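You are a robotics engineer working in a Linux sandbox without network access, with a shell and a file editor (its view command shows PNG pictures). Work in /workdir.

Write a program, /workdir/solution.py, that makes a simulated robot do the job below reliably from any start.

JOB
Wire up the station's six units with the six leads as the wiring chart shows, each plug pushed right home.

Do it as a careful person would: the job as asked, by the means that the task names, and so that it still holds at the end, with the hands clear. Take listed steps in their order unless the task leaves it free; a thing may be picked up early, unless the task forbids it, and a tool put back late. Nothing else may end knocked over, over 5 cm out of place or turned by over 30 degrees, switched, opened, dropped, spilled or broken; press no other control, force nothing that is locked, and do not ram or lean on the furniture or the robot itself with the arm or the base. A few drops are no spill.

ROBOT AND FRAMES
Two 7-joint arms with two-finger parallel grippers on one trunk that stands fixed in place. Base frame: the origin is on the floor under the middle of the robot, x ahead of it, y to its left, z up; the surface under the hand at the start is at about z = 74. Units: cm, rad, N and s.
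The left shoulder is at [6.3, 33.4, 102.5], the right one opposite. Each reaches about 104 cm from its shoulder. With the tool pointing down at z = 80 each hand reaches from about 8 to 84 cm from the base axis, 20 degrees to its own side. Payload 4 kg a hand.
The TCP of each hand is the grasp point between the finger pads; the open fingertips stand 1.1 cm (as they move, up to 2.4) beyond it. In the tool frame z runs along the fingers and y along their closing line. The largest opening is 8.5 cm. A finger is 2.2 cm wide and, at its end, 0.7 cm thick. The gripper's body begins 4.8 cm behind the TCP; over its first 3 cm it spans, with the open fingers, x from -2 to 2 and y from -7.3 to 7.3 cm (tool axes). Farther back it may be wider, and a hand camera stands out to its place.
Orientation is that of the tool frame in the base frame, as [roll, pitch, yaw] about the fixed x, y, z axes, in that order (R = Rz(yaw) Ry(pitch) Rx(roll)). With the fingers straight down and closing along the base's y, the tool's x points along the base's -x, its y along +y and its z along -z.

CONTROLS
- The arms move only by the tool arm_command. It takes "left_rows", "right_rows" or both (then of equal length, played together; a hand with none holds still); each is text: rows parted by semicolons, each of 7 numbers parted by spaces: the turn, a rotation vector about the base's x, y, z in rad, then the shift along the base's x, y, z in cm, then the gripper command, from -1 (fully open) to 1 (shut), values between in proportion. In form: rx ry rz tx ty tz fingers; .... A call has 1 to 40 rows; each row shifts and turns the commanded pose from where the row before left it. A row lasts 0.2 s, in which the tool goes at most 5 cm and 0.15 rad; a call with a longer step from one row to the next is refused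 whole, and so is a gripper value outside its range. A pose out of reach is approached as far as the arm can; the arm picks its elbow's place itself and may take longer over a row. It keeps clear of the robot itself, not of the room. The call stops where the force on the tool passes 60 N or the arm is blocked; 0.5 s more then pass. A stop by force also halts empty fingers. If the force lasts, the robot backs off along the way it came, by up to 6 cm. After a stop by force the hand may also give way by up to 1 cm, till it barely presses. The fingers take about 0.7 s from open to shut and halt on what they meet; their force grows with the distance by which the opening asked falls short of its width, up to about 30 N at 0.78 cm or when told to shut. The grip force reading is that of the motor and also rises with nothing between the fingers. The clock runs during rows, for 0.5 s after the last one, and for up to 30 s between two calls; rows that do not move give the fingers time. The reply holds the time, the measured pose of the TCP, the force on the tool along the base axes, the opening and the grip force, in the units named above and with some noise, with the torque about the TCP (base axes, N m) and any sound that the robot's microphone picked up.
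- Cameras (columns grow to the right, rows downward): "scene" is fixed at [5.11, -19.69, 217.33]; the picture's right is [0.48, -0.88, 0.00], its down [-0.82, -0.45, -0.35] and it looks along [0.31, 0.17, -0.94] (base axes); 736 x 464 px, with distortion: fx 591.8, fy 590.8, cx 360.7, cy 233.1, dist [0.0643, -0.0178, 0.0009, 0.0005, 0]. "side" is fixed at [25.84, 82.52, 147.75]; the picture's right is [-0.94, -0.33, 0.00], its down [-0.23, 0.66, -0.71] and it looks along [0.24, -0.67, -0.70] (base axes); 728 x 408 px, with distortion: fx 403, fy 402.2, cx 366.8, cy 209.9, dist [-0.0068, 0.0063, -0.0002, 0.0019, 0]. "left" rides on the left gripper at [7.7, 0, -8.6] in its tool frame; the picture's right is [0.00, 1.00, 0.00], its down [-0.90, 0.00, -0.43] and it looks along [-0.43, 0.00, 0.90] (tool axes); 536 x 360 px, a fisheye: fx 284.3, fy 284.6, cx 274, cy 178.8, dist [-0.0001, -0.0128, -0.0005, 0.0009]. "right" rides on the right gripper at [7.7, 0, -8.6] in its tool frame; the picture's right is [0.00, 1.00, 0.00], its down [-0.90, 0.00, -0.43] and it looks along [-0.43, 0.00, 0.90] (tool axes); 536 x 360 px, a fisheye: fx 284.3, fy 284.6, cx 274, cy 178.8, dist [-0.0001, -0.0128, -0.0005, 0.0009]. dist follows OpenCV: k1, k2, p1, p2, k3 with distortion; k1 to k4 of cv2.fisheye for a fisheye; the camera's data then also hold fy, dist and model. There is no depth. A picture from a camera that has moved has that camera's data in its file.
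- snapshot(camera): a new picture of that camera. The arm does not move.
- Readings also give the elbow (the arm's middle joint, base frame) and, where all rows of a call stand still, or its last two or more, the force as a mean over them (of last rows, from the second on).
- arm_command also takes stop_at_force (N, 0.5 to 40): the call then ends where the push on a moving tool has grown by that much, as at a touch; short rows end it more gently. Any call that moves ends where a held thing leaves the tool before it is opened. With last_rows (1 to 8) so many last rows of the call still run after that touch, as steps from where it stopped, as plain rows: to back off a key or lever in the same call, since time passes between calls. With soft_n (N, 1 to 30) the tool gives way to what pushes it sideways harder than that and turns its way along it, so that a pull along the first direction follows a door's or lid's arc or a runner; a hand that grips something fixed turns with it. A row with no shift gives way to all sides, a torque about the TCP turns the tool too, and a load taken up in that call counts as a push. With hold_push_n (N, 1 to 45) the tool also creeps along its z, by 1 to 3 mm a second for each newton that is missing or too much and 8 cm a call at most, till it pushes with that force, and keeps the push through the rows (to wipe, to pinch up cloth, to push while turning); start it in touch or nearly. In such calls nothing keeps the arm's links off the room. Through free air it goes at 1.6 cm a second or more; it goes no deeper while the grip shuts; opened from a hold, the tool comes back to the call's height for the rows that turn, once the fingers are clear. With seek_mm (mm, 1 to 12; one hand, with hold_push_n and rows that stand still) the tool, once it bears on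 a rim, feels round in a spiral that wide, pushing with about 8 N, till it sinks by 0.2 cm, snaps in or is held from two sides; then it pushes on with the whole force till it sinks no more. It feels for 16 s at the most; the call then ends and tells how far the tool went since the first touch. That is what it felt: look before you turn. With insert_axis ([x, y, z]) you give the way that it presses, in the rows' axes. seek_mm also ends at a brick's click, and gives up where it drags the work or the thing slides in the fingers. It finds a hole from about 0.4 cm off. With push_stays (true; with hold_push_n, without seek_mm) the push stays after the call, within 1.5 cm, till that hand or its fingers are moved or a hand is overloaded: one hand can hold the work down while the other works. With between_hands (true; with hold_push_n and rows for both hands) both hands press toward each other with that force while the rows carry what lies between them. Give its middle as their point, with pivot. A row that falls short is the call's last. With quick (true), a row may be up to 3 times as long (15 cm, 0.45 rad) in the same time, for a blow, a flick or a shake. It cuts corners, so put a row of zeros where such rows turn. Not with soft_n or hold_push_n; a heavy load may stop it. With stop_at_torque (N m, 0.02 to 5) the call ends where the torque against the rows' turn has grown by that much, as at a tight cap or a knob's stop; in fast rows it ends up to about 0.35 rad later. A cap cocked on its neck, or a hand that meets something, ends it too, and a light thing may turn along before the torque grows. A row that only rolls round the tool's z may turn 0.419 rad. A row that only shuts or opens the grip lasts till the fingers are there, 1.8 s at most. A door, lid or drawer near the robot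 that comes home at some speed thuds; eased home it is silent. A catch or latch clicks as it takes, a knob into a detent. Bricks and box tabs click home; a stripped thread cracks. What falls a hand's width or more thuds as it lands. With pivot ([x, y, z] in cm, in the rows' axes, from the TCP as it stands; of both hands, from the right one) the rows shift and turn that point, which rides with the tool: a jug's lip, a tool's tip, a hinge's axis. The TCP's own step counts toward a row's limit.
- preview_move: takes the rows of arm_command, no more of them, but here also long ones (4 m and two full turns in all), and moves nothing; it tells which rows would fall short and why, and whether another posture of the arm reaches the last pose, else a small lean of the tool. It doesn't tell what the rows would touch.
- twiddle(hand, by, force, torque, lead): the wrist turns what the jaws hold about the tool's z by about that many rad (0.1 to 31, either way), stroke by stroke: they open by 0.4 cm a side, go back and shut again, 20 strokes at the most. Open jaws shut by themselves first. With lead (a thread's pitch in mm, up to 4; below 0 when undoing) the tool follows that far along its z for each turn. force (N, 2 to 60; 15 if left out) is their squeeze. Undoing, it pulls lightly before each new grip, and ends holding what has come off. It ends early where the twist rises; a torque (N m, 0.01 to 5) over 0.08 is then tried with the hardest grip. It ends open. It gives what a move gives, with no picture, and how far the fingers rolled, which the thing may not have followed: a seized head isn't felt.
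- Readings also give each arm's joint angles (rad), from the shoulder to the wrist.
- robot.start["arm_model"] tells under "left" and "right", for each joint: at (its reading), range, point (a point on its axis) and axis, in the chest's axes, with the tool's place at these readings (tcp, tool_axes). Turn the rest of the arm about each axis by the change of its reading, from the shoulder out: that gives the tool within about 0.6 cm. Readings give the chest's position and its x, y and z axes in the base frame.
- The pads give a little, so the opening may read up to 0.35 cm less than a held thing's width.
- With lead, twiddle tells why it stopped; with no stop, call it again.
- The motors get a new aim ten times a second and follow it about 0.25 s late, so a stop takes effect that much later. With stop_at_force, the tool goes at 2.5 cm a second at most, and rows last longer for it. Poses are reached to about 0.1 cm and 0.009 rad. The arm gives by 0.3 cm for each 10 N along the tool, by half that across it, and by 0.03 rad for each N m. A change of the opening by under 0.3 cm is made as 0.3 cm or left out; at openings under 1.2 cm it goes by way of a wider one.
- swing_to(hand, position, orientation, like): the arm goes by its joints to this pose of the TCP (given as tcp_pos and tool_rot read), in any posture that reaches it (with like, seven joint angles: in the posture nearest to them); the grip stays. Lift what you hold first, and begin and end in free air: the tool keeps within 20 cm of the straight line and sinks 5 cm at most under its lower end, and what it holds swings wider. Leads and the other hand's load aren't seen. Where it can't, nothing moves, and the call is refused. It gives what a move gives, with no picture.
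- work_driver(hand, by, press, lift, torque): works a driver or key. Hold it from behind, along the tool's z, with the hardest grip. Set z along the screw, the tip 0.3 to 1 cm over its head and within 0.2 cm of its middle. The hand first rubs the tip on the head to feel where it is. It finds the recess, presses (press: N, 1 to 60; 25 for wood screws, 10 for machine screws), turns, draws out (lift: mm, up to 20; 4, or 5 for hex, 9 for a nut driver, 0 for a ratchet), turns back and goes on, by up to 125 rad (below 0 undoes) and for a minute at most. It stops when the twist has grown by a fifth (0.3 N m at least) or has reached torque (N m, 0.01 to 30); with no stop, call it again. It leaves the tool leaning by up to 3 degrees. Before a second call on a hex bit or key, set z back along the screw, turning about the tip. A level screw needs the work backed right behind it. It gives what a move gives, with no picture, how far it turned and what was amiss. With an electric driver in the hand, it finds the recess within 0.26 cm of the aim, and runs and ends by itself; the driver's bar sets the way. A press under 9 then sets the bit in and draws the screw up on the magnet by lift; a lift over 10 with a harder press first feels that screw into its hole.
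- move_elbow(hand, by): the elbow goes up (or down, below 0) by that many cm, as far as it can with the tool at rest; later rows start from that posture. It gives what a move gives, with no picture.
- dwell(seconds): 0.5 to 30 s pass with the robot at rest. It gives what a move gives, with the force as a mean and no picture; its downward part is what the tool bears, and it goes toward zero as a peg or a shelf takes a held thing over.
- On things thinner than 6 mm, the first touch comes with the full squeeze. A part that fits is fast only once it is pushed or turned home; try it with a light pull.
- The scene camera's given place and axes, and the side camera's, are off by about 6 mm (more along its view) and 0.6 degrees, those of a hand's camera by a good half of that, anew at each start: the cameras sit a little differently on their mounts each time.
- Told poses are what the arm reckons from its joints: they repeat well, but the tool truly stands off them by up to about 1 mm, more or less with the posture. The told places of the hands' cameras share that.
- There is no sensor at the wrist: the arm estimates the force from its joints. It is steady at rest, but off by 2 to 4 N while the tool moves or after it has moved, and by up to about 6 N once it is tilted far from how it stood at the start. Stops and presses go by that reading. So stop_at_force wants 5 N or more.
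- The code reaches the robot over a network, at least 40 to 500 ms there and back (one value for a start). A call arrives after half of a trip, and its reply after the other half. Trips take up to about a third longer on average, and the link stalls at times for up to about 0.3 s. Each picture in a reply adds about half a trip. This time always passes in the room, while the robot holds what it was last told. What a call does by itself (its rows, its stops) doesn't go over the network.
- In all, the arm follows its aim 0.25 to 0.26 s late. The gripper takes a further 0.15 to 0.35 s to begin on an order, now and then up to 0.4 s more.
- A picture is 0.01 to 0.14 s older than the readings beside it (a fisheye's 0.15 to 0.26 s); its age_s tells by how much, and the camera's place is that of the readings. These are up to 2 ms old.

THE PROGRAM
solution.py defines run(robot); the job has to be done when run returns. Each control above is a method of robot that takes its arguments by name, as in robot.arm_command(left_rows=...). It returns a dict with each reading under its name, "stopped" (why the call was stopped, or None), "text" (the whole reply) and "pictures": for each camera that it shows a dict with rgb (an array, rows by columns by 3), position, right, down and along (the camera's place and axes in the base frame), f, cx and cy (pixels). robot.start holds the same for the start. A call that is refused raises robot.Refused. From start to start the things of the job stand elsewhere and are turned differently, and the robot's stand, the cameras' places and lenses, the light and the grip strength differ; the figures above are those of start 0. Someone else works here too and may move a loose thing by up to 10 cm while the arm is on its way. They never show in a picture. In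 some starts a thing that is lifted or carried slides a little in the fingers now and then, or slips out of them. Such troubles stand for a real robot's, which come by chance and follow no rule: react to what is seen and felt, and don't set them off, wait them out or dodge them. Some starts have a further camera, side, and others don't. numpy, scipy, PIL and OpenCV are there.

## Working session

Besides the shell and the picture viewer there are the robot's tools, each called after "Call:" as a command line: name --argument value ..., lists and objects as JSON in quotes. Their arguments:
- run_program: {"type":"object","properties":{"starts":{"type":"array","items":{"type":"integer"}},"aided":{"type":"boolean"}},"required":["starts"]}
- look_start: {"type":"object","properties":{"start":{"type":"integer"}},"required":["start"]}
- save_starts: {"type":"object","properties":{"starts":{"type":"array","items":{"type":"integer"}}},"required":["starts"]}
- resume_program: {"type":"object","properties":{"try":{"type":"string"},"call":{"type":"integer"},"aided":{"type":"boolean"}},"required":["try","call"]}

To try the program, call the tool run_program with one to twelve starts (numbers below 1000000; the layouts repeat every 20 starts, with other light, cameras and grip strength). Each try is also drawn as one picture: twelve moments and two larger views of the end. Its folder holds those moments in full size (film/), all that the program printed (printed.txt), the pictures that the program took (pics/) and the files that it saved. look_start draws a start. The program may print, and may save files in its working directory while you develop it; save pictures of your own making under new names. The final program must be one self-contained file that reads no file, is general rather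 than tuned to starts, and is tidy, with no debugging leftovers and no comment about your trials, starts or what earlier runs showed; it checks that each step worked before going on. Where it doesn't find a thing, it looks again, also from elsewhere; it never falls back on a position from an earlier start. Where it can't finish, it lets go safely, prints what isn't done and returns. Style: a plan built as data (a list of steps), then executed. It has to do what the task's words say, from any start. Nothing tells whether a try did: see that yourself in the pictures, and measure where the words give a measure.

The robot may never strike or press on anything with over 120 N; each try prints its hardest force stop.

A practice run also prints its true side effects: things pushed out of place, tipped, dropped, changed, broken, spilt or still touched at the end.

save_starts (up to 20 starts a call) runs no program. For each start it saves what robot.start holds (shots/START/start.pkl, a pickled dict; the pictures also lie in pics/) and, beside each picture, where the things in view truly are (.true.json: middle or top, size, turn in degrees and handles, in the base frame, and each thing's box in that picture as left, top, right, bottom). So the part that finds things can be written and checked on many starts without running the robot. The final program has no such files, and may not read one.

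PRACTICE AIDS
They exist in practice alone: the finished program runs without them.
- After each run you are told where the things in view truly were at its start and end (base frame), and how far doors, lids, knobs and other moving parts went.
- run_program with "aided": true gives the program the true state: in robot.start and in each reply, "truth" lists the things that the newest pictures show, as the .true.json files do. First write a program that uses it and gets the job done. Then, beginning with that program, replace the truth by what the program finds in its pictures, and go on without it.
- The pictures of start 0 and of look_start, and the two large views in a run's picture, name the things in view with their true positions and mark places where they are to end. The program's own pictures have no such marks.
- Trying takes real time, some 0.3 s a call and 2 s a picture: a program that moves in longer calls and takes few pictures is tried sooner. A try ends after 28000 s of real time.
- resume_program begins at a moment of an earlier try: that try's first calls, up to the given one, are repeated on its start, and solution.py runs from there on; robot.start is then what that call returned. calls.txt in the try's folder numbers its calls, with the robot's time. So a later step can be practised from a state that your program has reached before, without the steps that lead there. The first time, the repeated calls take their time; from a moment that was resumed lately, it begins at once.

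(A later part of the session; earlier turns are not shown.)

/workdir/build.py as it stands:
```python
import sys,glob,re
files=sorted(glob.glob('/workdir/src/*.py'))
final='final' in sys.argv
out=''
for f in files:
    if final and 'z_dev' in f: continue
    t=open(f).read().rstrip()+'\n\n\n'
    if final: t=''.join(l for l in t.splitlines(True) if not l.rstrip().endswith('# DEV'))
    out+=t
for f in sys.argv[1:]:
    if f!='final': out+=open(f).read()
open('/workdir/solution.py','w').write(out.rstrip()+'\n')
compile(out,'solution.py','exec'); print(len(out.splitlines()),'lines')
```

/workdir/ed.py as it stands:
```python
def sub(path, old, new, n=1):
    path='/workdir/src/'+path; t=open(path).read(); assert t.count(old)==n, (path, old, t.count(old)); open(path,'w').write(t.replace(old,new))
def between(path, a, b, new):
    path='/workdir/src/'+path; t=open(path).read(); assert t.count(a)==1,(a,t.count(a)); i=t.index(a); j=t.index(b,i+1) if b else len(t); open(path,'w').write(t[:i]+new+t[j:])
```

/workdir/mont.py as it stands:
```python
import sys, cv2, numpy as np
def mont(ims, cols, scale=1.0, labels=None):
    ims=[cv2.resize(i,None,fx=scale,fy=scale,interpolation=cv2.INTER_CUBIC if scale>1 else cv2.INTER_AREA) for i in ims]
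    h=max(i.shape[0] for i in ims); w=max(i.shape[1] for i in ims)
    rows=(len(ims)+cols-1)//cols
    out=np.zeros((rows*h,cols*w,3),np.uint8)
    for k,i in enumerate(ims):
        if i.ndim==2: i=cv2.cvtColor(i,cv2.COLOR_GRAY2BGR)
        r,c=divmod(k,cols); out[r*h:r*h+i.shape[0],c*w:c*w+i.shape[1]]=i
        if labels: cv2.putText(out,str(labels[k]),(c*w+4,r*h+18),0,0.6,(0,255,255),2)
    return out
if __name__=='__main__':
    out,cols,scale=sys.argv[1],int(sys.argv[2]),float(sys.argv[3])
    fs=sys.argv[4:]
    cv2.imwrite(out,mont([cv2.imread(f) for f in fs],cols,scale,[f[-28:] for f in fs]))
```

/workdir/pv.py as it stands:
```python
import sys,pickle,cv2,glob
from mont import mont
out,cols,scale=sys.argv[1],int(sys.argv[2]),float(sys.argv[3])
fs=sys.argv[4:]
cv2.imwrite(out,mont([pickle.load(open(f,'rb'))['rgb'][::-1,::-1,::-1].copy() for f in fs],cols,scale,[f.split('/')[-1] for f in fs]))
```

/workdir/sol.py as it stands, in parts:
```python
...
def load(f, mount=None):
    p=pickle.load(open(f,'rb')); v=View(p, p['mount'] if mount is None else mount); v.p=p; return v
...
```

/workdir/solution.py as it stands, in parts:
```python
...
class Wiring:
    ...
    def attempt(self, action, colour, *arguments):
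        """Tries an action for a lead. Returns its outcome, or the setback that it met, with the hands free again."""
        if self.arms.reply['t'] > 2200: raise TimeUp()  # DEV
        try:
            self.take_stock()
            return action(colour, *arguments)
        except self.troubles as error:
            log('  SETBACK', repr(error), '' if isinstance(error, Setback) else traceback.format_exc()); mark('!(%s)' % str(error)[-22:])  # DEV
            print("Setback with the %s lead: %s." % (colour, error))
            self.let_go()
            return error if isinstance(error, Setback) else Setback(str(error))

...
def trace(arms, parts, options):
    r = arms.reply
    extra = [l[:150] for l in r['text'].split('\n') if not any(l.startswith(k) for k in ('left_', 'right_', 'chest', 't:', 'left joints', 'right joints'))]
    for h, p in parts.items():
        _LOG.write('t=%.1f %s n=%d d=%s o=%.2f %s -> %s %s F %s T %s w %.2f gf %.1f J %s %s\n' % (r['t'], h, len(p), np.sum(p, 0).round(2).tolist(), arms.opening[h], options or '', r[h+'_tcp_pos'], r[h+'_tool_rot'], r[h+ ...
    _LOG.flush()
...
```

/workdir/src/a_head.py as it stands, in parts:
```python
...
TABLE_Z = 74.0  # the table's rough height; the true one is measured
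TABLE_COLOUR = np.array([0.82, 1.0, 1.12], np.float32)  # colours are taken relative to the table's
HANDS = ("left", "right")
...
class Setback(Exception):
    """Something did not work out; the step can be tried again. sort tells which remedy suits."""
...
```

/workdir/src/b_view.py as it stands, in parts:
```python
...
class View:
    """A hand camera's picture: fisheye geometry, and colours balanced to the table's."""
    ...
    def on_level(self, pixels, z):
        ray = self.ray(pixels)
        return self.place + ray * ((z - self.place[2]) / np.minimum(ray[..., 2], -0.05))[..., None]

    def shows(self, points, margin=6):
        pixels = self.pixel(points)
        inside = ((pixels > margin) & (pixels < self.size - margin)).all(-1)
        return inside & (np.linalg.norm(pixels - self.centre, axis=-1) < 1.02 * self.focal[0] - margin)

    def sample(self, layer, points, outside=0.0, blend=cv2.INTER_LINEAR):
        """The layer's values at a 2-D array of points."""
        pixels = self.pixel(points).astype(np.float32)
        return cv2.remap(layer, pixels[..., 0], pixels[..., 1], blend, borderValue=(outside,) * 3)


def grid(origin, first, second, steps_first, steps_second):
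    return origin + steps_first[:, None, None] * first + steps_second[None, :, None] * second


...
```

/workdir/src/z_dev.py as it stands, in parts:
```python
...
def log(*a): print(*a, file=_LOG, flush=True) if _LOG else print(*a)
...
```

Call:
save_starts --starts '[1020,1021,1022,1023,1024,1025,1026,1027,1028,1029,1030,1031,1032,1033,1034,1035,1036,1037,1038,1039]'

```text
shots/1020: start.pkl, pics/000_scene.true.json, pics/000_right.true.json, pics/000_left.true.json, pics/000_side.true.json
shots/1021: start.pkl, pics/000_scene.true.json, pics/000_right.true.json, pics/000_left.true.json, pics/000_side.true.json
shots/1022: start.pkl, pics/000_scene.true.json, pics/000_right.true.json, pics/000_left.true.json, pics/000_side.true.json
shots/1023: start.pkl, pics/000_scene.true.json, pics/000_right.true.json, pics/000_left.true.json, pics/000_side.true.json
shots/1024: start.pkl, pics/000_scene.true.json, pics/000_right.true.json, pics/000_left.true.json, pics/000_side.true.json
shots/1025: start.pkl, pics/000_scene.true.json, pics/000_right.true.json, pics/000_left.true.json, pics/000_side.true.json
shots/1026: start.pkl, pics/000_scene.true.json, pics/000_right.true.json, pics/000_left.true.json, pics/000_side.true.json
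shots/1027: start.pkl, pics/000_scene.true.json, pics/000_right.true.json, pics/000_left.true.json, pics/000_side.true.json
shots/1028: start.pkl, pics/000_scene.true.json, pics/000_right.true.json, pics/000_left.true.json, pics/000_side.true.json
shots/1029: start.pkl, pics/000_scene.true.json, pics/000_right.true.json, pics/000_left.true.json, pics/000_side.true.json
shots/1030: start.pkl, pics/000_scene.true.json, pics/000_right.true.json, pics/000_left.true.json, pics/000_side.true.json
shots/1031: start.pkl, pics/000_scene.true.json, pics/000_right.true.json, pics/000_left.true.json, pics/000_side.true.json
shots/1032: start.pkl, pics/000_scene.true.json, pics/000_right.true.json, pics/000_left.true.json, pics/000_side.true.json
shots/1033: start.pkl, pics/000_scene.true.json, pics/000_right.true.json, pics/000_left.true.json, pics/000_side.true.json
shots/1034: start.pkl, pics/000_scene.true.json, pics/000_right.true.json, pics/000_left.true.json, pics/000_side.true.json
shots/1035: start.pkl, pics/000_scene.true.json, pics/000_right.true.json, pics/000_left.true.json, pics/000_side.true.json
shots/1036: start.pkl, pics/000_scene.true.json, pics/000_right.true.json, pics/000_left.true.json, pics/000_side.true.json
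shots/1037: start.pkl, pics/000_scene.true.json, pics/000_right.true.json, pics/000_left.true.json, pics/000_side.true.json
shots/1038: start.pkl, pics/000_scene.true.json, pics/000_right.true.json, pics/000_left.true.json, pics/000_side.true.json
shots/1039: start.pkl, pics/000_scene.true.json, pics/000_right.true.json, pics/000_left.true.json, pics/000_side.true.json
```

Call:
save_starts --starts '[1040,1041,1042,1043,1044,1045,1046,1047,1048,1049,1050,1051,1052,1053,1054,1055,1056,1057,1058,1059]'

```text
shots/1040: start.pkl, pics/000_scene.true.json, pics/000_right.true.json, pics/000_left.true.json, pics/000_side.true.json
shots/1041: start.pkl, pics/000_scene.true.json, pics/000_right.true.json, pics/000_left.true.json, pics/000_side.true.json
shots/1042: start.pkl, pics/000_scene.true.json, pics/000_right.true.json, pics/000_left.true.json, pics/000_side.true.json
shots/1043: start.pkl, pics/000_scene.true.json, pics/000_right.true.json, pics/000_left.true.json, pics/000_side.true.json
shots/1044: start.pkl, pics/000_scene.true.json, pics/000_right.true.json, pics/000_left.true.json, pics/000_side.true.json
shots/1045: start.pkl, pics/000_scene.true.json, pics/000_right.true.json, pics/000_left.true.json, pics/000_side.true.json
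shots/1046: start.pkl, pics/000_scene.true.json, pics/000_right.true.json, pics/000_left.true.json, pics/000_side.true.json
shots/1047: start.pkl, pics/000_scene.true.json, pics/000_right.true.json, pics/000_left.true.json, pics/000_side.true.json
shots/1048: start.pkl, pics/000_scene.true.json, pics/000_right.true.json, pics/000_left.true.json, pics/000_side.true.json
shots/1049: start.pkl, pics/000_scene.true.json, pics/000_right.true.json, pics/000_left.true.json, pics/000_side.true.json
shots/1050: start.pkl, pics/000_scene.true.json, pics/000_right.true.json, pics/000_left.true.json, pics/000_side.true.json
shots/1051: start.pkl, pics/000_scene.true.json, pics/000_right.true.json, pics/000_left.true.json, pics/000_side.true.json
shots/1052: start.pkl, pics/000_scene.true.json, pics/000_right.true.json, pics/000_left.true.json, pics/000_side.true.json
shots/1053: start.pkl, pics/000_scene.true.json, pics/000_right.true.json, pics/000_left.true.json, pics/000_side.true.json
shots/1054: start.pkl, pics/000_scene.true.json, pics/000_right.true.json, pics/000_left.true.json, pics/000_side.true.json
shots/1055: start.pkl, pics/000_scene.true.json, pics/000_right.true.json, pics/000_left.true.json, pics/000_side.true.json
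shots/1056: start.pkl, pics/000_scene.true.json, pics/000_right.true.json, pics/000_left.true.json, pics/000_side.true.json
shots/1057: start.pkl, pics/000_scene.true.json, pics/000_right.true.json, pics/000_left.true.json, pics/000_side.true.json
shots/1058: start.pkl, pics/000_scene.true.json, pics/000_right.true.json, pics/000_left.true.json, pics/000_side.true.json
shots/1059: start.pkl, pics/000_scene.true.json, pics/000_right.true.json, pics/000_left.true.json, pics/000_side.true.json
```

Call:
save_starts --starts '[1060,1061,1062,1063,1064,1065,1066,1067,1068,1069,1070,1071,1072,1073,1074,1075,1076,1077,1078,1079]'

```text
shots/1060: start.pkl, pics/000_scene.true.json, pics/000_right.true.json, pics/000_left.true.json, pics/000_side.true.json
shots/1061: start.pkl, pics/000_scene.true.json, pics/000_right.true.json, pics/000_left.true.json, pics/000_side.true.json
shots/1062: start.pkl, pics/000_scene.true.json, pics/000_right.true.json, pics/000_left.true.json, pics/000_side.true.json
shots/1063: start.pkl, pics/000_scene.true.json, pics/000_right.true.json, pics/000_left.true.json, pics/000_side.true.json
shots/1064: start.pkl, pics/000_scene.true.json, pics/000_right.true.json, pics/000_left.true.json, pics/000_side.true.json
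shots/1065: start.pkl, pics/000_scene.true.json, pics/000_right.true.json, pics/000_left.true.json, pics/000_side.true.json
shots/1066: start.pkl, pics/000_scene.true.json, pics/000_right.true.json, pics/000_left.true.json, pics/000_side.true.json
shots/1067: start.pkl, pics/000_scene.true.json, pics/000_right.true.json, pics/000_left.true.json, pics/000_side.true.json
shots/1068: start.pkl, pics/000_scene.true.json, pics/000_right.true.json, pics/000_left.true.json, pics/000_side.true.json
shots/1069: start.pkl, pics/000_scene.true.json, pics/000_right.true.json, pics/000_left.true.json, pics/000_side.true.json
shots/1070: start.pkl, pics/000_scene.true.json, pics/000_right.true.json, pics/000_left.true.json, pics/000_side.true.json
shots/1071: start.pkl, pics/000_scene.true.json, pics/000_right.true.json, pics/000_left.true.json, pics/000_side.true.json
shots/1072: start.pkl, pics/000_scene.true.json, pics/000_right.true.json, pics/000_left.true.json, pics/000_side.true.json
shots/1073: start.pkl, pics/000_scene.true.json, pics/000_right.true.json, pics/000_left.true.json, pics/000_side.true.json
shots/1074: start.pkl, pics/000_scene.true.json, pics/000_right.true.json, pics/000_left.true.json, pics/000_side.true.json
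shots/1075: start.pkl, pics/000_scene.true.json, pics/000_right.true.json, pics/000_left.true.json, pics/000_side.true.json
shots/1076: start.pkl, pics/000_scene.true.json, pics/000_right.true.json, pics/000_left.true.json, pics/000_side.true.json
shots/1077: start.pkl, pics/000_scene.true.json, pics/000_right.true.json, pics/000_left.true.json, pics/000_side.true.json
shots/1078: start.pkl, pics/000_scene.true.json, pics/000_right.true.json, pics/000_left.true.json, pics/000_side.true.json
shots/1079: start.pkl, pics/000_scene.true.json, pics/000_right.true.json, pics/000_left.true.json, pics/000_side.true.json
```

Call:
save_starts --starts '[1080,1081,1082,1083,1084,1085,1086,1087,1088,1089,1090,1091,1092,1093,1094,1095,1096,1097,1098,1099]'

```text
shots/1080: start.pkl, pics/000_scene.true.json, pics/000_right.true.json, pics/000_left.true.json, pics/000_side.true.json
shots/1081: start.pkl, pics/000_scene.true.json, pics/000_right.true.json, pics/000_left.true.json, pics/000_side.true.json
shots/1082: start.pkl, pics/000_scene.true.json, pics/000_right.true.json, pics/000_left.true.json, pics/000_side.true.json
shots/1083: start.pkl, pics/000_scene.true.json, pics/000_right.true.json, pics/000_left.true.json, pics/000_side.true.json
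shots/1084: start.pkl, pics/000_scene.true.json, pics/000_right.true.json, pics/000_left.true.json, pics/000_side.true.json
shots/1085: start.pkl, pics/000_scene.true.json, pics/000_right.true.json, pics/000_left.true.json, pics/000_side.true.json
shots/1086: start.pkl, pics/000_scene.true.json, pics/000_right.true.json, pics/000_left.true.json, pics/000_side.true.json
shots/1087: start.pkl, pics/000_scene.true.json, pics/000_right.true.json, pics/000_left.true.json, pics/000_side.true.json
shots/1088: start.pkl, pics/000_scene.true.json, pics/000_right.true.json, pics/000_left.true.json, pics/000_side.true.json
shots/1089: start.pkl, pics/000_scene.true.json, pics/000_right.true.json, pics/000_left.true.json, pics/000_side.true.json
shots/1090: start.pkl, pics/000_scene.true.json, pics/000_right.true.json, pics/000_left.true.json, pics/000_side.true.json
shots/1091: start.pkl, pics/000_scene.true.json, pics/000_right.true.json, pics/000_left.true.json, pics/000_side.true.json
shots/1092: start.pkl, pics/000_scene.true.json, pics/000_right.true.json, pics/000_left.true.json, pics/000_side.true.json
shots/1093: start.pkl, pics/000_scene.true.json, pics/000_right.true.json, pics/000_left.true.json, pics/000_side.true.json
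shots/1094: start.pkl, pics/000_scene.true.json, pics/000_right.true.json, pics/000_left.true.json, pics/000_side.true.json
shots/1095: start.pkl, pics/000_scene.true.json, pics/000_right.true.json, pics/000_left.true.json, pics/000_side.true.json
shots/1096: start.pkl, pics/000_scene.true.json, pics/000_right.true.json, pics/000_left.true.json, pics/000_side.true.json
shots/1097: start.pkl, pics/000_scene.true.json, pics/000_right.true.json, pics/000_left.true.json, pics/000_side.true.json
shots/1098: start.pkl, pics/000_scene.true.json, pics/000_right.true.json, pics/000_left.true.json, pics/000_side.true.json
shots/1099: start.pkl, pics/000_scene.true.json, pics/000_right.true.json, pics/000_left.true.json, pics/000_side.true.json
```

```bash
cd /workdir && cat > t39.py <<'E'
exec(open('sol.py').read())
import json,re,os
def start_pic(d,h):
    j=json.load(open('%s/pics/000_%s.json'%(d,h))); j['rgb']=cv2.imread('%s/pics/000_%s.png'%(d,h))[...,::-1]; return j
D={}
for d in sorted(glob.glob('runs/*_start*'))+glob.glob('shots/*'):
    if os.path.exists(d+'/pics/000_left.json') and (d.startswith('shots') or not os.path.exists(d+'/calls.txt') or 1):
        n=int(re.search(r'(\d+)$',d)[1])
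        if n not in D or d.startswith('shots'): D[n]=d
rows=[]
for n,d in sorted(D.items()):
    for h in HANDS:
        j=start_pic(d,h); v=View(j); rgb=j['rgb'].astype(np.float32)
        pts=grid(np.array([0,0,74.]),X,Y,np.arange(38,52,.5),np.arange(-45,45,.5))
        ok=v.shows(pts,20); c=v.sample(rgb,pts)[ok]; c=c[c.sum(1)>120]
        m=np.median(c,0)
        g=rgb.mean(-1); hf=g-cv2.GaussianBlur(g,(0,0),1.5)
        noise=1.48*np.median(abs(v.sample(hf,pts,blend=cv2.INTER_NEAREST)[ok]))
        e=np.hypot(cv2.Sobel(g,5,1,0),cv2.Sobel(g,5,0,1)); g2=cv2.GaussianBlur(g,(0,0),2); e2=np.hypot(cv2.Sobel(g2,5,1,0),cv2.Sobel(g2,5,0,1))
        sharp=np.percentile(e,99.5)/np.percentile(e2,99.5)
        rows.append((n,h=='right',*m,m[0]/m[1],m[2]/m[1],noise,sharp))
R=np.array(rows); np.save('/tmp/R.npy',R); print(len(R))
for k,name in ((3,'G'),(5,'R/G'),(6,'B/G'),(7,'noise'),(8,'sharp')):
    o=R[np.argsort(R[:,k])]
    print(name,np.percentile(R[:,k],[1,5,50,95,99]).round(2))
    print('  low ',['%d%s %.2f'%(r[0],'LR'[int(r[1])],r[k]) for r in o[:7]]); print('  high',['%d%s %.2f'%(r[0],'LR'[int(r[1])],r[k]) for r in o[::-1][:7]])
E
python3 t39.py
```

```text
470
G [126.07 135.04 158.65 194.46 212.98]
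  low  ['91R 110.00', '102R 117.39', '1064R 124.06', '1089R 125.25', '1047L 125.25', '1043R 126.44', '141L 126.48']
  high ['1065L 254.31', '36R 224.84', '60R 222.82', '100L 217.86', '1006L 214.75', '220R 212.19', '1046L 212.16']
R/G [0.75 0.78 0.83 0.88 0.91]
  low  ['44L 0.72', '107L 0.73', '44R 0.74', '1013R 0.75', '1019R 0.75', '7R 0.75', '1083R 0.76']
  high ['274R 1.17', '1065L 1.00', '16R 0.91', '1L 0.91', '1060L 0.91', '218L 0.91', '40R 0.90']
B/G [1.03 1.05 1.12 1.18 1.21]
  low  ['274R 0.93', '1065L 1.00', '265R 1.01', '31L 1.02', '1085R 1.03', '1044R 1.03', '1007R 1.04']
  high ['1079R 1.28', '150L 1.23', '1003L 1.23', '44L 1.22', '1076L 1.22', '150R 1.21', '25L 1.21']
noise [0.73 0.84 1.44 2.44 2.69]
  low  ['97L 0.66', '1008R 0.67', '17R 0.69', '1012R 0.71', '258L 0.72', '30R 0.74', '278R 0.74']
  high ['23L 3.08', '144R 2.77', '23R 2.74', '4R 2.73', '260R 2.72', '39R 2.68', '19L 2.67']
sharp [1.84 1.95 2.49 3.09 3.3 ]
  low  ['12L 1.77', '1R 1.80', '13L 1.82', '71R 1.82', '71L 1.83', '203R 1.84', '1092R 1.86']
  high ['277R 3.41', '206R 3.33', '64L 3.33', '1066R 3.32', '1045R 3.31', '1087R 3.29', '47L 3.21']
```

```bash
cd /workdir && cat > t40.py <<'E'
exec(open('t39.py').read().split('rows=[]')[0])
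rows=[]
for n,d in sorted(D.items()):
    for k,h in enumerate(('scene','side')):
        if os.path.exists('%s/pics/000_%s.png'%(d,h)):
            j=start_pic(d,h); A=np.array([j['right'],j['down'],j['along']])
            pts=grid(np.array([0,0,74.]),X,Y,np.arange(42,52,.5),np.arange(-40,30,.5)).reshape(-1,3)
            q=(pts-j['position'])@A.T; px=(q[:,:2]/q[:,2:]*j['f']+[j['cx'],j['cy']]).astype(int)
            ok=(px>0).all(1)&(px<j['rgb'].shape[1::-1]).all(1); c=j['rgb'][px[ok,1],px[ok,0]].astype(float)
            c=c[c.sum(1)>=np.percentile(c.sum(1),40)]; m=np.median(c,0); rows.append((n,k,*m,m[0]/m[1],m[2]/m[1]))
R=np.array(rows); print(len(R))
for k,name in ((3,'G'),(5,'R/G'),(6,'B/G')):
    o=R[np.argsort(R[:,k])]
    print(name,np.percentile(R[:,k],[1,5,50,95,99]).round(2))
    print('  low ',['%d%s %.2f'%(r[0],'cs'[int(r[1])],r[k]) for r in o[:6]]); print('  high',['%d%s %.2f'%(r[0],'cs'[int(r[1])],r[k]) for r in o[::-1][:6]])
L=[(1065,'left'),(1065,'right'),(91,'right'),(1079,'right'),(36,'right'),(44,'left')]
cv2.imwrite('v.png',mont([start_pic(D[n],h)['rgb'][::-1,::-1,::-1].copy() for n,h in L],3,0.9,['%d %s'%a for a in L]))
E
python3 t40.py
```

```text
470
G [106.69 114.   134.   167.55 183.93]
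  low  ['1011c 100.00', '150c 102.00', '1007s 105.00', '202s 105.00', '1050s 106.00', '1017s 107.00']
  high ['2s 255.00', '70c 201.00', '36c 194.00', '1070s 188.00', '72s 186.00', '3s 183.00']
R/G [0.74 0.76 0.81 0.88 0.96]
  low  ['25s 0.71', '267c 0.72', '205s 0.72', '1035c 0.73', '44s 0.74', '1038s 0.74']
  high ['208c 1.01', '1063c 0.98', '59c 0.98', '91c 0.96', '1022c 0.96', '36c 0.96']
B/G [1.01 1.05 1.12 1.19 1.21]
  low  ['91c 0.99', '208c 0.99', '2s 1.00', '1044c 1.00', '1058c 1.01', '1006c 1.02']
  high ['150c 1.25', '1053c 1.23', '1079s 1.22', '1003c 1.22', '1053s 1.21', '25s 1.21']
```

View /workdir/v.png

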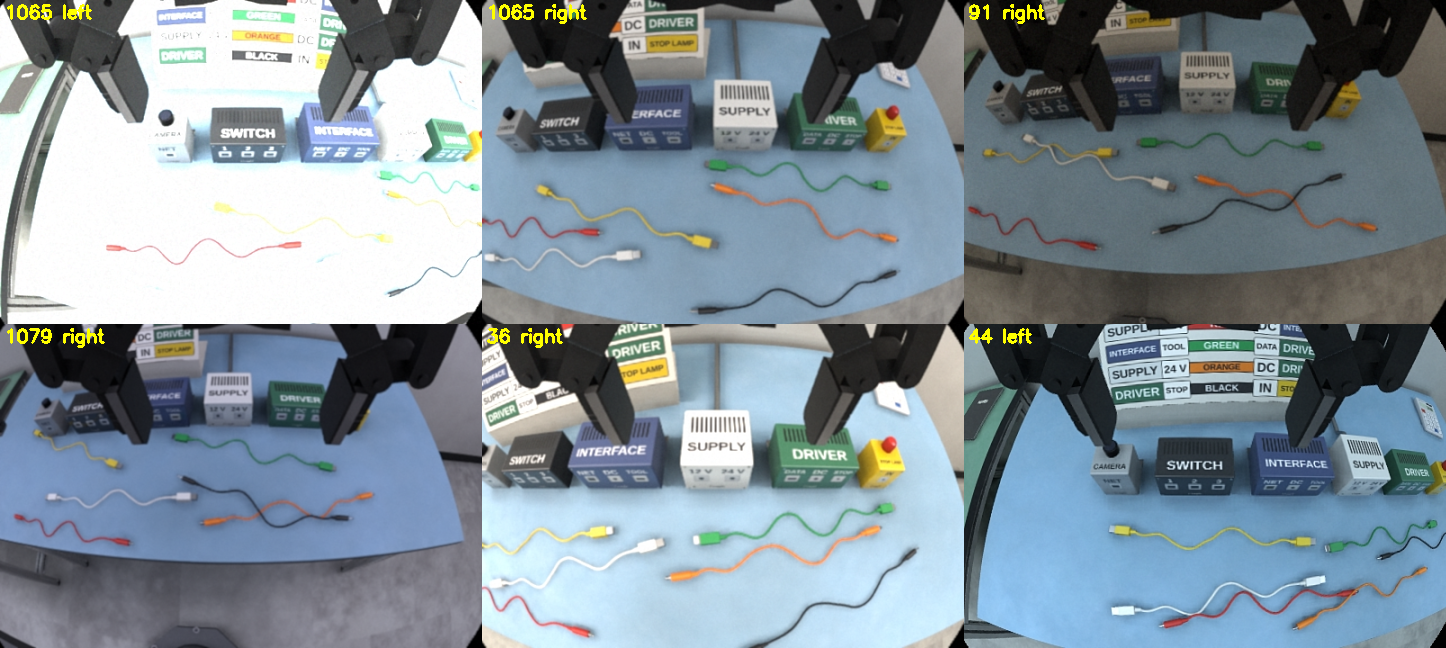

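```bash
cd /workdir && cat > /tmp/e.py <<'E'
from ed import *
between('b_view.py','        rgb = np.asarray(picture["rgb"], np.float32)','    def set_mount','''        rgb = np.asarray(picture["rgb"], np.float32)
        self.size = np.array(rgb.shape[1::-1])
        self.table = self.table_colour(cv2.GaussianBlur(rgb, (0, 0), 1.0))
        self.image = rgb / self.table * TABLE_COLOUR

    def table_colour(self, rgb):
        """The colour that this camera gives the table: the commonest hue below the hand, but for dark things."""
        pixels = np.stack(np.meshgrid(*[np.arange(0, count, 4) for count in self.size]), -1)
        colours, spots = rgb[pixels[..., 1], pixels[..., 0]] + 1, self.on_level(pixels, TABLE_Z)
        lit = colours.mean(-1) > 0.45 * np.percentile(colours.mean(-1), 80)
        hues = np.log(colours[..., ::2] / colours[..., 1:2])
        sample = hues[lit & (abs(spots[..., 0] - 52) < 20) & (abs(spots[..., 1] + 8) < 55)][::5]
        if len(sample) < 20:
            raise Setback("the picture shows no table")
        commonest = sample[(cdist(sample, sample) < 0.04).sum(1).argmax()]
        return np.median(colours[lit & (np.linalg.norm(hues - commonest, axis=-1) < 0.1)], 0)

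''')
E
cp src/b_view.py /tmp/b_old.py; PYTHONPATH=. python3 /tmp/e.py; cat > t41.py <<'E'
exec(open('t39.py').read().split('rows=[]')[0])
import random,time
def old(rgb):
    rgb=np.asarray(rgb,np.float32); red, green, blue = np.moveaxis(cv2.GaussianBlur(rgb, (0, 0), 1.0), -1, 0)
    table = (green > 1.05 * red) & (blue > green) & (blue < 1.3 * green) & (green > 60)
    return np.median(rgb[table], 0) if table.sum() > 500 else 150 * TABLE_COLOUR
rows=[];names=[]
random.seed(1)
pics=[('%d%s'%(n,h),start_pic(d,h)) for n,d in D.items() for h in HANDS]
pics+=[(f,pickle.load(open(f,'rb'))) for f in random.sample([f for f in glob.glob('runs/0[2-4]*/p*.pkl') if not re.search('shut|held|tow|nosnap',f)],1500)]
t=time.time()
for n,j in pics:
    try: v=View(j)
    except Setback as e: print(n,e); continue
    r=v.table/old(j['rgb']); rows.append((r[1],r[0]/r[1],r[2]/r[1])); names.append(n)
print((time.time()-t)/len(pics))
R=np.array(rows)
for k in range(3):
    print(np.percentile(R[:,k],[0.5,5,50,95,99.5]).round(3),[(names[i][-34:],round(R[i,k],2)) for i in np.argsort(-abs(np.log(R[:,k])))[:5]])
E
python3 t41.py
```

```text
0.019344035259963293
[1.003 1.005 1.011 1.03  1.058] [('1065left', np.float32(1.42)), ('uns/049_start269/p008_left_cal.pkl', np.float32(1.11)), ('uns/028_start105/p004_left_cal.pkl', np.float32(1.09)), ('runs/020_start2/p010_left_cal.pkl', np.float32(1.09)), ('runs/028_start99/p010_left_cal.pkl', np.float32(1.08))]
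[0.969 0.993 1.001 1.006 1.01 ] [('runs/049_start274/p005_right_.pkl', np.float32(1.42)), ('274right', np.float32(1.41)), ('1065left', np.float32(1.15)), ('uns/049_start267/p008_left_cal.pkl', np.float32(0.96)), ('ns/049_start263/p005_right_cal.pkl', np.float32(0.96))]
[0.993 0.995 1.    1.005 1.013] [('runs/049_start274/p005_right_.pkl', np.float32(0.83)), ('274right', np.float32(0.83)), ('1065left', np.float32(0.86)), ('ns/049_start263/p005_right_cal.pkl', np.float32(1.04)), ('uns/049_start267/p008_left_cal.pkl', np.float32(1.03))]
```

```bash
cd /workdir && cat > /tmp/e.py <<'E'
from ed import *
sub('b_view.py','''        colours, spots = rgb[pixels[..., 1], pixels[..., 0]] + 1, self.on_level(pixels, TABLE_Z)
''','''        colours, spots = np.maximum(rgb[::4, ::4], 1), self.on_level(pixels, TABLE_Z)
''')
E
PYTHONPATH=. python3 /tmp/e.py; python3 build.py; sed -i "s/\['t'\] > 2200/['t'] > 1000/" solution.py
cat > t42.py <<'E'
import re,glob,sys,math,numpy as np
n=0;bad=[];E=[]
for d in sorted(glob.glob('runs/%s_*'%sys.argv[1])):
    L=open(d+'/trace.txt').read().split('\n')
    for i,l in enumerate(L):
        m=re.match(r'  fit (\S+) (\S+) p (\S+) z (\S+) (\w+) (?:err \[(.*?)\] yaw (\S+) pitch \S+ tilt (\d+))?',l)
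        if not m: continue
        n+=1; f,s,p,z=map(float,m.groups()[:4]); used=not(abs(p)<.12 and z<.3 or s<.55)
        tp=math.radians(int(m[8])-90) if m[8] else None
        nxt=[k.strip()[:34] for k in L[i+1:i+40] if k.startswith(('  seek','  SETB','  cord','  by body'))][:1]
        if m[8]: E.append((p-tp,float(m[6].split()[2])))
        if used or (tp is not None and abs(tp)>.1): print(d[-3:],m[5],f,s,'p',p,'z',z,'USED'*used,'true p %.2f dz %s'%(tp,m[6].split()[2]) if m[8] else '',nxt)
print(n,np.percentile(np.array(E),[1,5,50,95,99],axis=0).round(2).T)
E
python3 t42.py 049; grep -h "  seek" runs/049_*/trace.txt | awk '{print $2}' | sort | uniq -c;  grep -h "  seek" runs/036_*/trace.txt | awk '{print $2}' | sort | uniq -c; grep -c SHORT runs/049_*/trace.txt | grep -v :0
```

```text
1631 lines
260 white 0.8 0.75 p -0.02 z 0.32 USED true p 0.00 dz 0.28 ['by body left cost 0.70 [-20.9  33.']
260 red 0.86 0.87 p -0.17 z 0.31 USED true p -0.17 dz 0.07 ['seek True [ 0.08 -0.08  0.02]']
262 white 0.8 0.74 p -0.04 z 0.37 USED true p -0.07 dz 0.13 ['seek True [ 0.51 -0.17  0.36]']
267 white 0.79 0.81 p 0.01 z 0.39 USED true p -0.03 dz 0.18 ['seek True [ 0.05 -0.06  0.29]']
269 white 0.65 0.59 p -0.21 z 0.11 USED true p 0.00 dz 0.07 ['seek False [-0.3   0.06 -0.24]']
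272 orange 0.9 0.89 p -0.22 z 0.36 USED true p -0.16 dz 0.13 ['cord right cost 3.29 open 3.3 [-10']
272 orange 0.88 0.91 p 0.12 z 0.26 USED true p 0.12 dz 0.03 ['by body right cost 0.30 [ -7.4 -15']
277 white 0.88 0.87 p 0.12 z 0.16 USED true p 0.00 dz 0.09 ['cord left cost 2.57 open 2.8 [-4.2']
277 white 0.8 0.79 p -0.2 z 0.42 USED true p -0.12 dz 0.15 ['seek True [0.33 0.04 0.17]']
163 [[-0.08 -0.04  0.01  0.06  0.07]
 [-0.17 -0.08  0.07  0.17  0.21]]
      1 False
    131 True
     24 False
    111 True
```

Call:
run_program --starts '[274,1065]' --aided true

```text
start 274: the program ran to its end; ended at 891 s after 457 calls; force stops 0; side effects: none; picture: runs/055_start274/film.png
truly, at the start (base frame, cm): yellow lead middle [45.2, 25.8, 74.3]; yellow plug middle [46.1, 42.0, 74.7], turned -3.0 degrees; yellow plug middle [44.3, 9.6, 74.7], turned 177.0 degrees; white lead middle [38.1, 22.5, 74.3]; white plug middle [37.3, 38.7, 74.7], turned 3.0 degrees; white plug middle [39.3, 6.3, 74.7], turned -177.0 degrees; red lead middle [31.9, 25.0, 74.2]; red plug middle [32.6, 40.9, 74.6], turned -2.0 degrees; red plug middle [31.6, 8.9, 74.6], turned 178.0 degrees; green lead middle [50.7, -20.9, 74.2]; green plug middle [49.5, -5.1, 74.5], turned 4.0 degrees; green plug middle [51.9, -36.9, 74.5], turned -176.0 degrees; orange lead middle [40.2, -18.1, 74.2]; orange plug middle [43.5, -2.5, 74.6], turned -12.0 degrees; orange plug middle [37.0, -33.8, 74.6], turned 168.0 degrees; black lead middle [34.7, -29.7, 74.2]
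truly, at the end (base frame, cm): yellow lead middle [46.9, 32.8, 76.7]; yellow plug middle [55.5, 36.5, 78.0], turned -90.0 degrees; yellow plug middle [55.5, 26.5, 78.1], turned -90.0 degrees; white lead middle [47.0, 14.6, 76.6]; white plug middle [55.5, 18.5, 78.0], turned -90.0 degrees; white plug middle [55.5, 9.3, 78.0], turned -90.0 degrees; red lead middle [47.0, -1.4, 76.8]; red plug middle [55.3, 5.0, 78.0], turned -90.0 degrees; red plug middle [55.3, -8.7, 78.0], turned -90.0 degrees; green lead middle [48.8, -10.8, 77.1]; green plug middle [55.2, 0.7, 78.0], turned -89.0 degrees; green plug middle [55.2, -22.5, 78.0], turned -90.0 degrees; orange lead middle [47.1, -21.3, 76.9]; orange plug middle [55.3, -13.3, 78.0], turned -90.0 degrees; orange plug middle [55.3, -26.5, 78.0], turned -90.0 degrees; black lead middle [46.7, -36.9, 76.6]
y+ y+ w+ w+ g+ g+ o+ o~ o+ b+ b+ r+ r+ w!p All twelve plugs are in.
t 890.4

start 1065: the program ran to its end; ended at 1021 s after 754 calls; force stops 0; side effects: none; picture: runs/055_start1065/film.png
truly, at the start (base frame, cm): yellow lead middle [44.3, 1.4, 74.3]; yellow plug middle [48.0, 17.3, 74.7], turned -13.0 degrees; yellow plug middle [40.5, -14.4, 74.7], turned 167.0 degrees; white lead middle [34.8, 13.8, 74.3]; white plug middle [32.3, 29.9, 74.7], turned 10.0 degrees; white plug middle [37.7, -2.2, 74.7], turned -170.0 degrees; red lead middle [40.2, 21.0, 74.2]; red plug middle [39.7, 36.9, 74.6], turned 2.0 degrees; red plug middle [41.1, 4.9, 74.6], turned -177.0 degrees; green lead middle [51.6, -32.5, 74.2]; green plug middle [53.7, -16.7, 74.5], turned -8.0 degrees; green plug middle [49.4, -48.3, 74.5], turned 172.0 degrees; orange lead middle [44.2, -32.8, 74.2]; orange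 plug middle [49.4, -17.7, 74.6], turned -19.0 degrees; orange plug middle [39.1, -47.9, 74.6], turned 161.0 degrees; black lead middle [30.9, -31.2, 74.2]
truly, at the end (base frame, cm): yellow lead middle [41.3, 22.2, 76.2]; yellow plug middle [39.3, 34.1, 74.9], turned 67.0 degrees; yellow plug middle [54.8, 16.6, 78.0], turned -93.0 degrees; white lead middle [42.5, 6.9, 75.7]; white plug middle [34.0, 20.6, 74.7], turned 27.0 degrees; white plug middle [55.5, -0.7, 78.1], turned -90.0 degrees; red lead middle [44.3, 20.7, 74.5]; red plug middle [45.0, 36.3, 74.6], turned 175.0 degrees; red plug middle [39.0, 5.9, 74.6], turned -26.0 degrees; green lead middle [48.7, -20.8, 77.2]; green plug middle [55.2, -9.3, 78.0], turned -90.0 degrees; green plug middle [55.3, -32.5, 78.0], turned -91.0 degrees; orange lead middle [37.7, -29.1, 74.2]; orange plug middle [35.8, -13.6, 74.6], turned 8.0 degrees; orange plug middle [38.8, -44.8, 74.6], turned -177.0 degrees; black lead middle [30.9, -31.2, 74.2]
!(ug is not where it was) Setback with the yellow lead: the plug is not where it was.
y+ !(ad caught on something) Setback with the yellow lead: the lead caught on something.
y~ y~ y~ !( take hold of the lead) Setback with the yellow lead: no way to take hold of the lead.
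y~ !( take hold of the lead) Setback with the yellow lead: no way to take hold of the lead.
!( take hold of the lead) Setback with the yellow lead: no way to take hold of the lead.
!( take hold of the lead) Setback with the yellow lead: no way to take hold of the lead.
y~ !( take hold of the lead) Setback with the yellow lead: no way to take hold of the lead.
!( take hold of the lead) Setback with the yellow lead: no way to take hold of the lead.
y~ !( take hold of the lead) Setback with the yellow lead: no way to take hold of the lead.
!( take hold of the lead) Setback with the yellow lead: no way to take hold of the lead.
!( take hold of the lead) Setback with the yellow lead: no way to take hold of the lead.
y~ !( take hold of the lead) Setback with the yellow lead: no way to take hold of the lead.
Could not connect the yellow lead: no way to take hold of the lead.
w+ !( take hold of the lead) Setback with the white lead: no way to take hold of the lead.
!(e lead is not in sight) Setback with the white lead: the white lead is not in sight.
!(e lead is not in sight) Setback with the white lead: the white lead is not in sight.
!(e lead is not in sight) Setback with the white lead: the white lead is not in sight.
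Could not connect the white lead: the white lead is not in sight.
o> g+ g+ TIME UP
Not plugged in: yellow in CAMERA NET, white in SWITCH 3, red in SUPPLY 12 V, red in INTERFACE DC, orange in SUPPLY 24 V, orange in DRIVER DC, black in DRIVER STOP, black in STOP LAMP IN
t 1020.7
```

```bash
cd /workdir; d=runs/055_start1065; ls $d/p0[0-4]*_left*.pkl | head -30 | xargs -n1 basename | tr '\n' ' '; grep -v "^t=" $d/trace.txt | grep -v picture | head -30 | cut -c1-150; python3 pv.py v.png 3 0.9 $(ls $d/p0[0-4]*_left*.pkl | sed -n '1p;3p;7p;9p;10p;11p;14p;15p;16p')
```

```text
p000_left_survey.pkl p002_left_cal.pkl p004_left_cal.pkl p006_left_cal.pkl p008_left_cal.pkl p010_left_cal.pkl p012_left_survey.pkl p014_left_survey.pkl p016_left_survey.pkl p018_left_over.pkl p019_left_survey.pkl p021_left_survey.pkl p023_left_survey.pkl p025_left_survey.pkl p027_left_survey.pkl p029_left_over.pkl p030_left_aside.pkl p031_left_flank.pkl p032_left_shut.pkl p033_left_held.pkl p034_left_seated.pkl p035_left_survey.pkl p037_left_survey.pkl p039_left_survey.pkl p041_left_survey.pkl p043_left_survey.pkl p045_left_over.pkl p046_left_aside.pkl p047_left_flank.pkl p048_left_shut.pkl station [ 57.19 -11.37  74.  ] 0.54
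table [np.float64(74.0042323350227), np.float64(74.0442323350227)]
sockets [ 56.89 -11.39  74.02] 0.0005 13
#### room for yellow []
## yellow [([-16.2, -2.9], -1.81, 0.86), ([-8.9, 28.5], 1.35, 0.79)]
  SETBACK Setback('the plug is not where it was') 
## yellow [([-16.2, -2.9], -1.8, 0.88)]
  fit 0.73 0.73 p -0.01 z -0.20 yellow err [-0.26  0.21 -0.18] yaw 0.01 pitch -0.01 tilt 90 size [1.5, 1.4, 5.1]
  body left ('SWITCH', '1') cost 0.00 lean 0.0 open 2.9
  down [-0.05  0.    0.02]
  width 1.51
  seek True [-0.04 -0.04  0.14]
  seated ('SWITCH', '1') 0.90 [ 0.11 -0.01  0.  ] err [-0.02  0.12 -0.08] yaw 0.00 pitch 0.00 tilt 88 size [1.5, 1.4, 5.1]
## yellow [([-7.6, 33.9], -0.11, 0.72)]
  fit 0.16 0.15 p -0.60 z -1.35 yellow err [-0.    0.51 -1.32] yaw 0.06 pitch -0.60 tilt 90 size [1.5, 1.4, 5.1]
  sleeve 0 0
  cord left cost 2.82 open 2.8 [-19.   32.7   2.3] yaw 1.20
  down [0.1  0.05 0.04]
  width 0.29
  spot [-19.1  44.4   2.3] yaw 1.42 span 20.1 swerve 0.0 refused 0
  SETBACK Setback('the lead caught on something') 
## yellow []
  sleeve 0 3.6
  cord left cost 7.23 open 2.7 [-17.   43.4   2.3] yaw 1.58
  down [0.04 0.   0.05]
  width 0.35
  spot [-13.5  44.    2.3] yaw 1.37 span 21.9 swerve 0.0 refused 0
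## yellow []
  sleeve 0 7.6
  cord left cost 2.57 open 2.6 [-13.4  44.7   2.3] yaw -1.58
```

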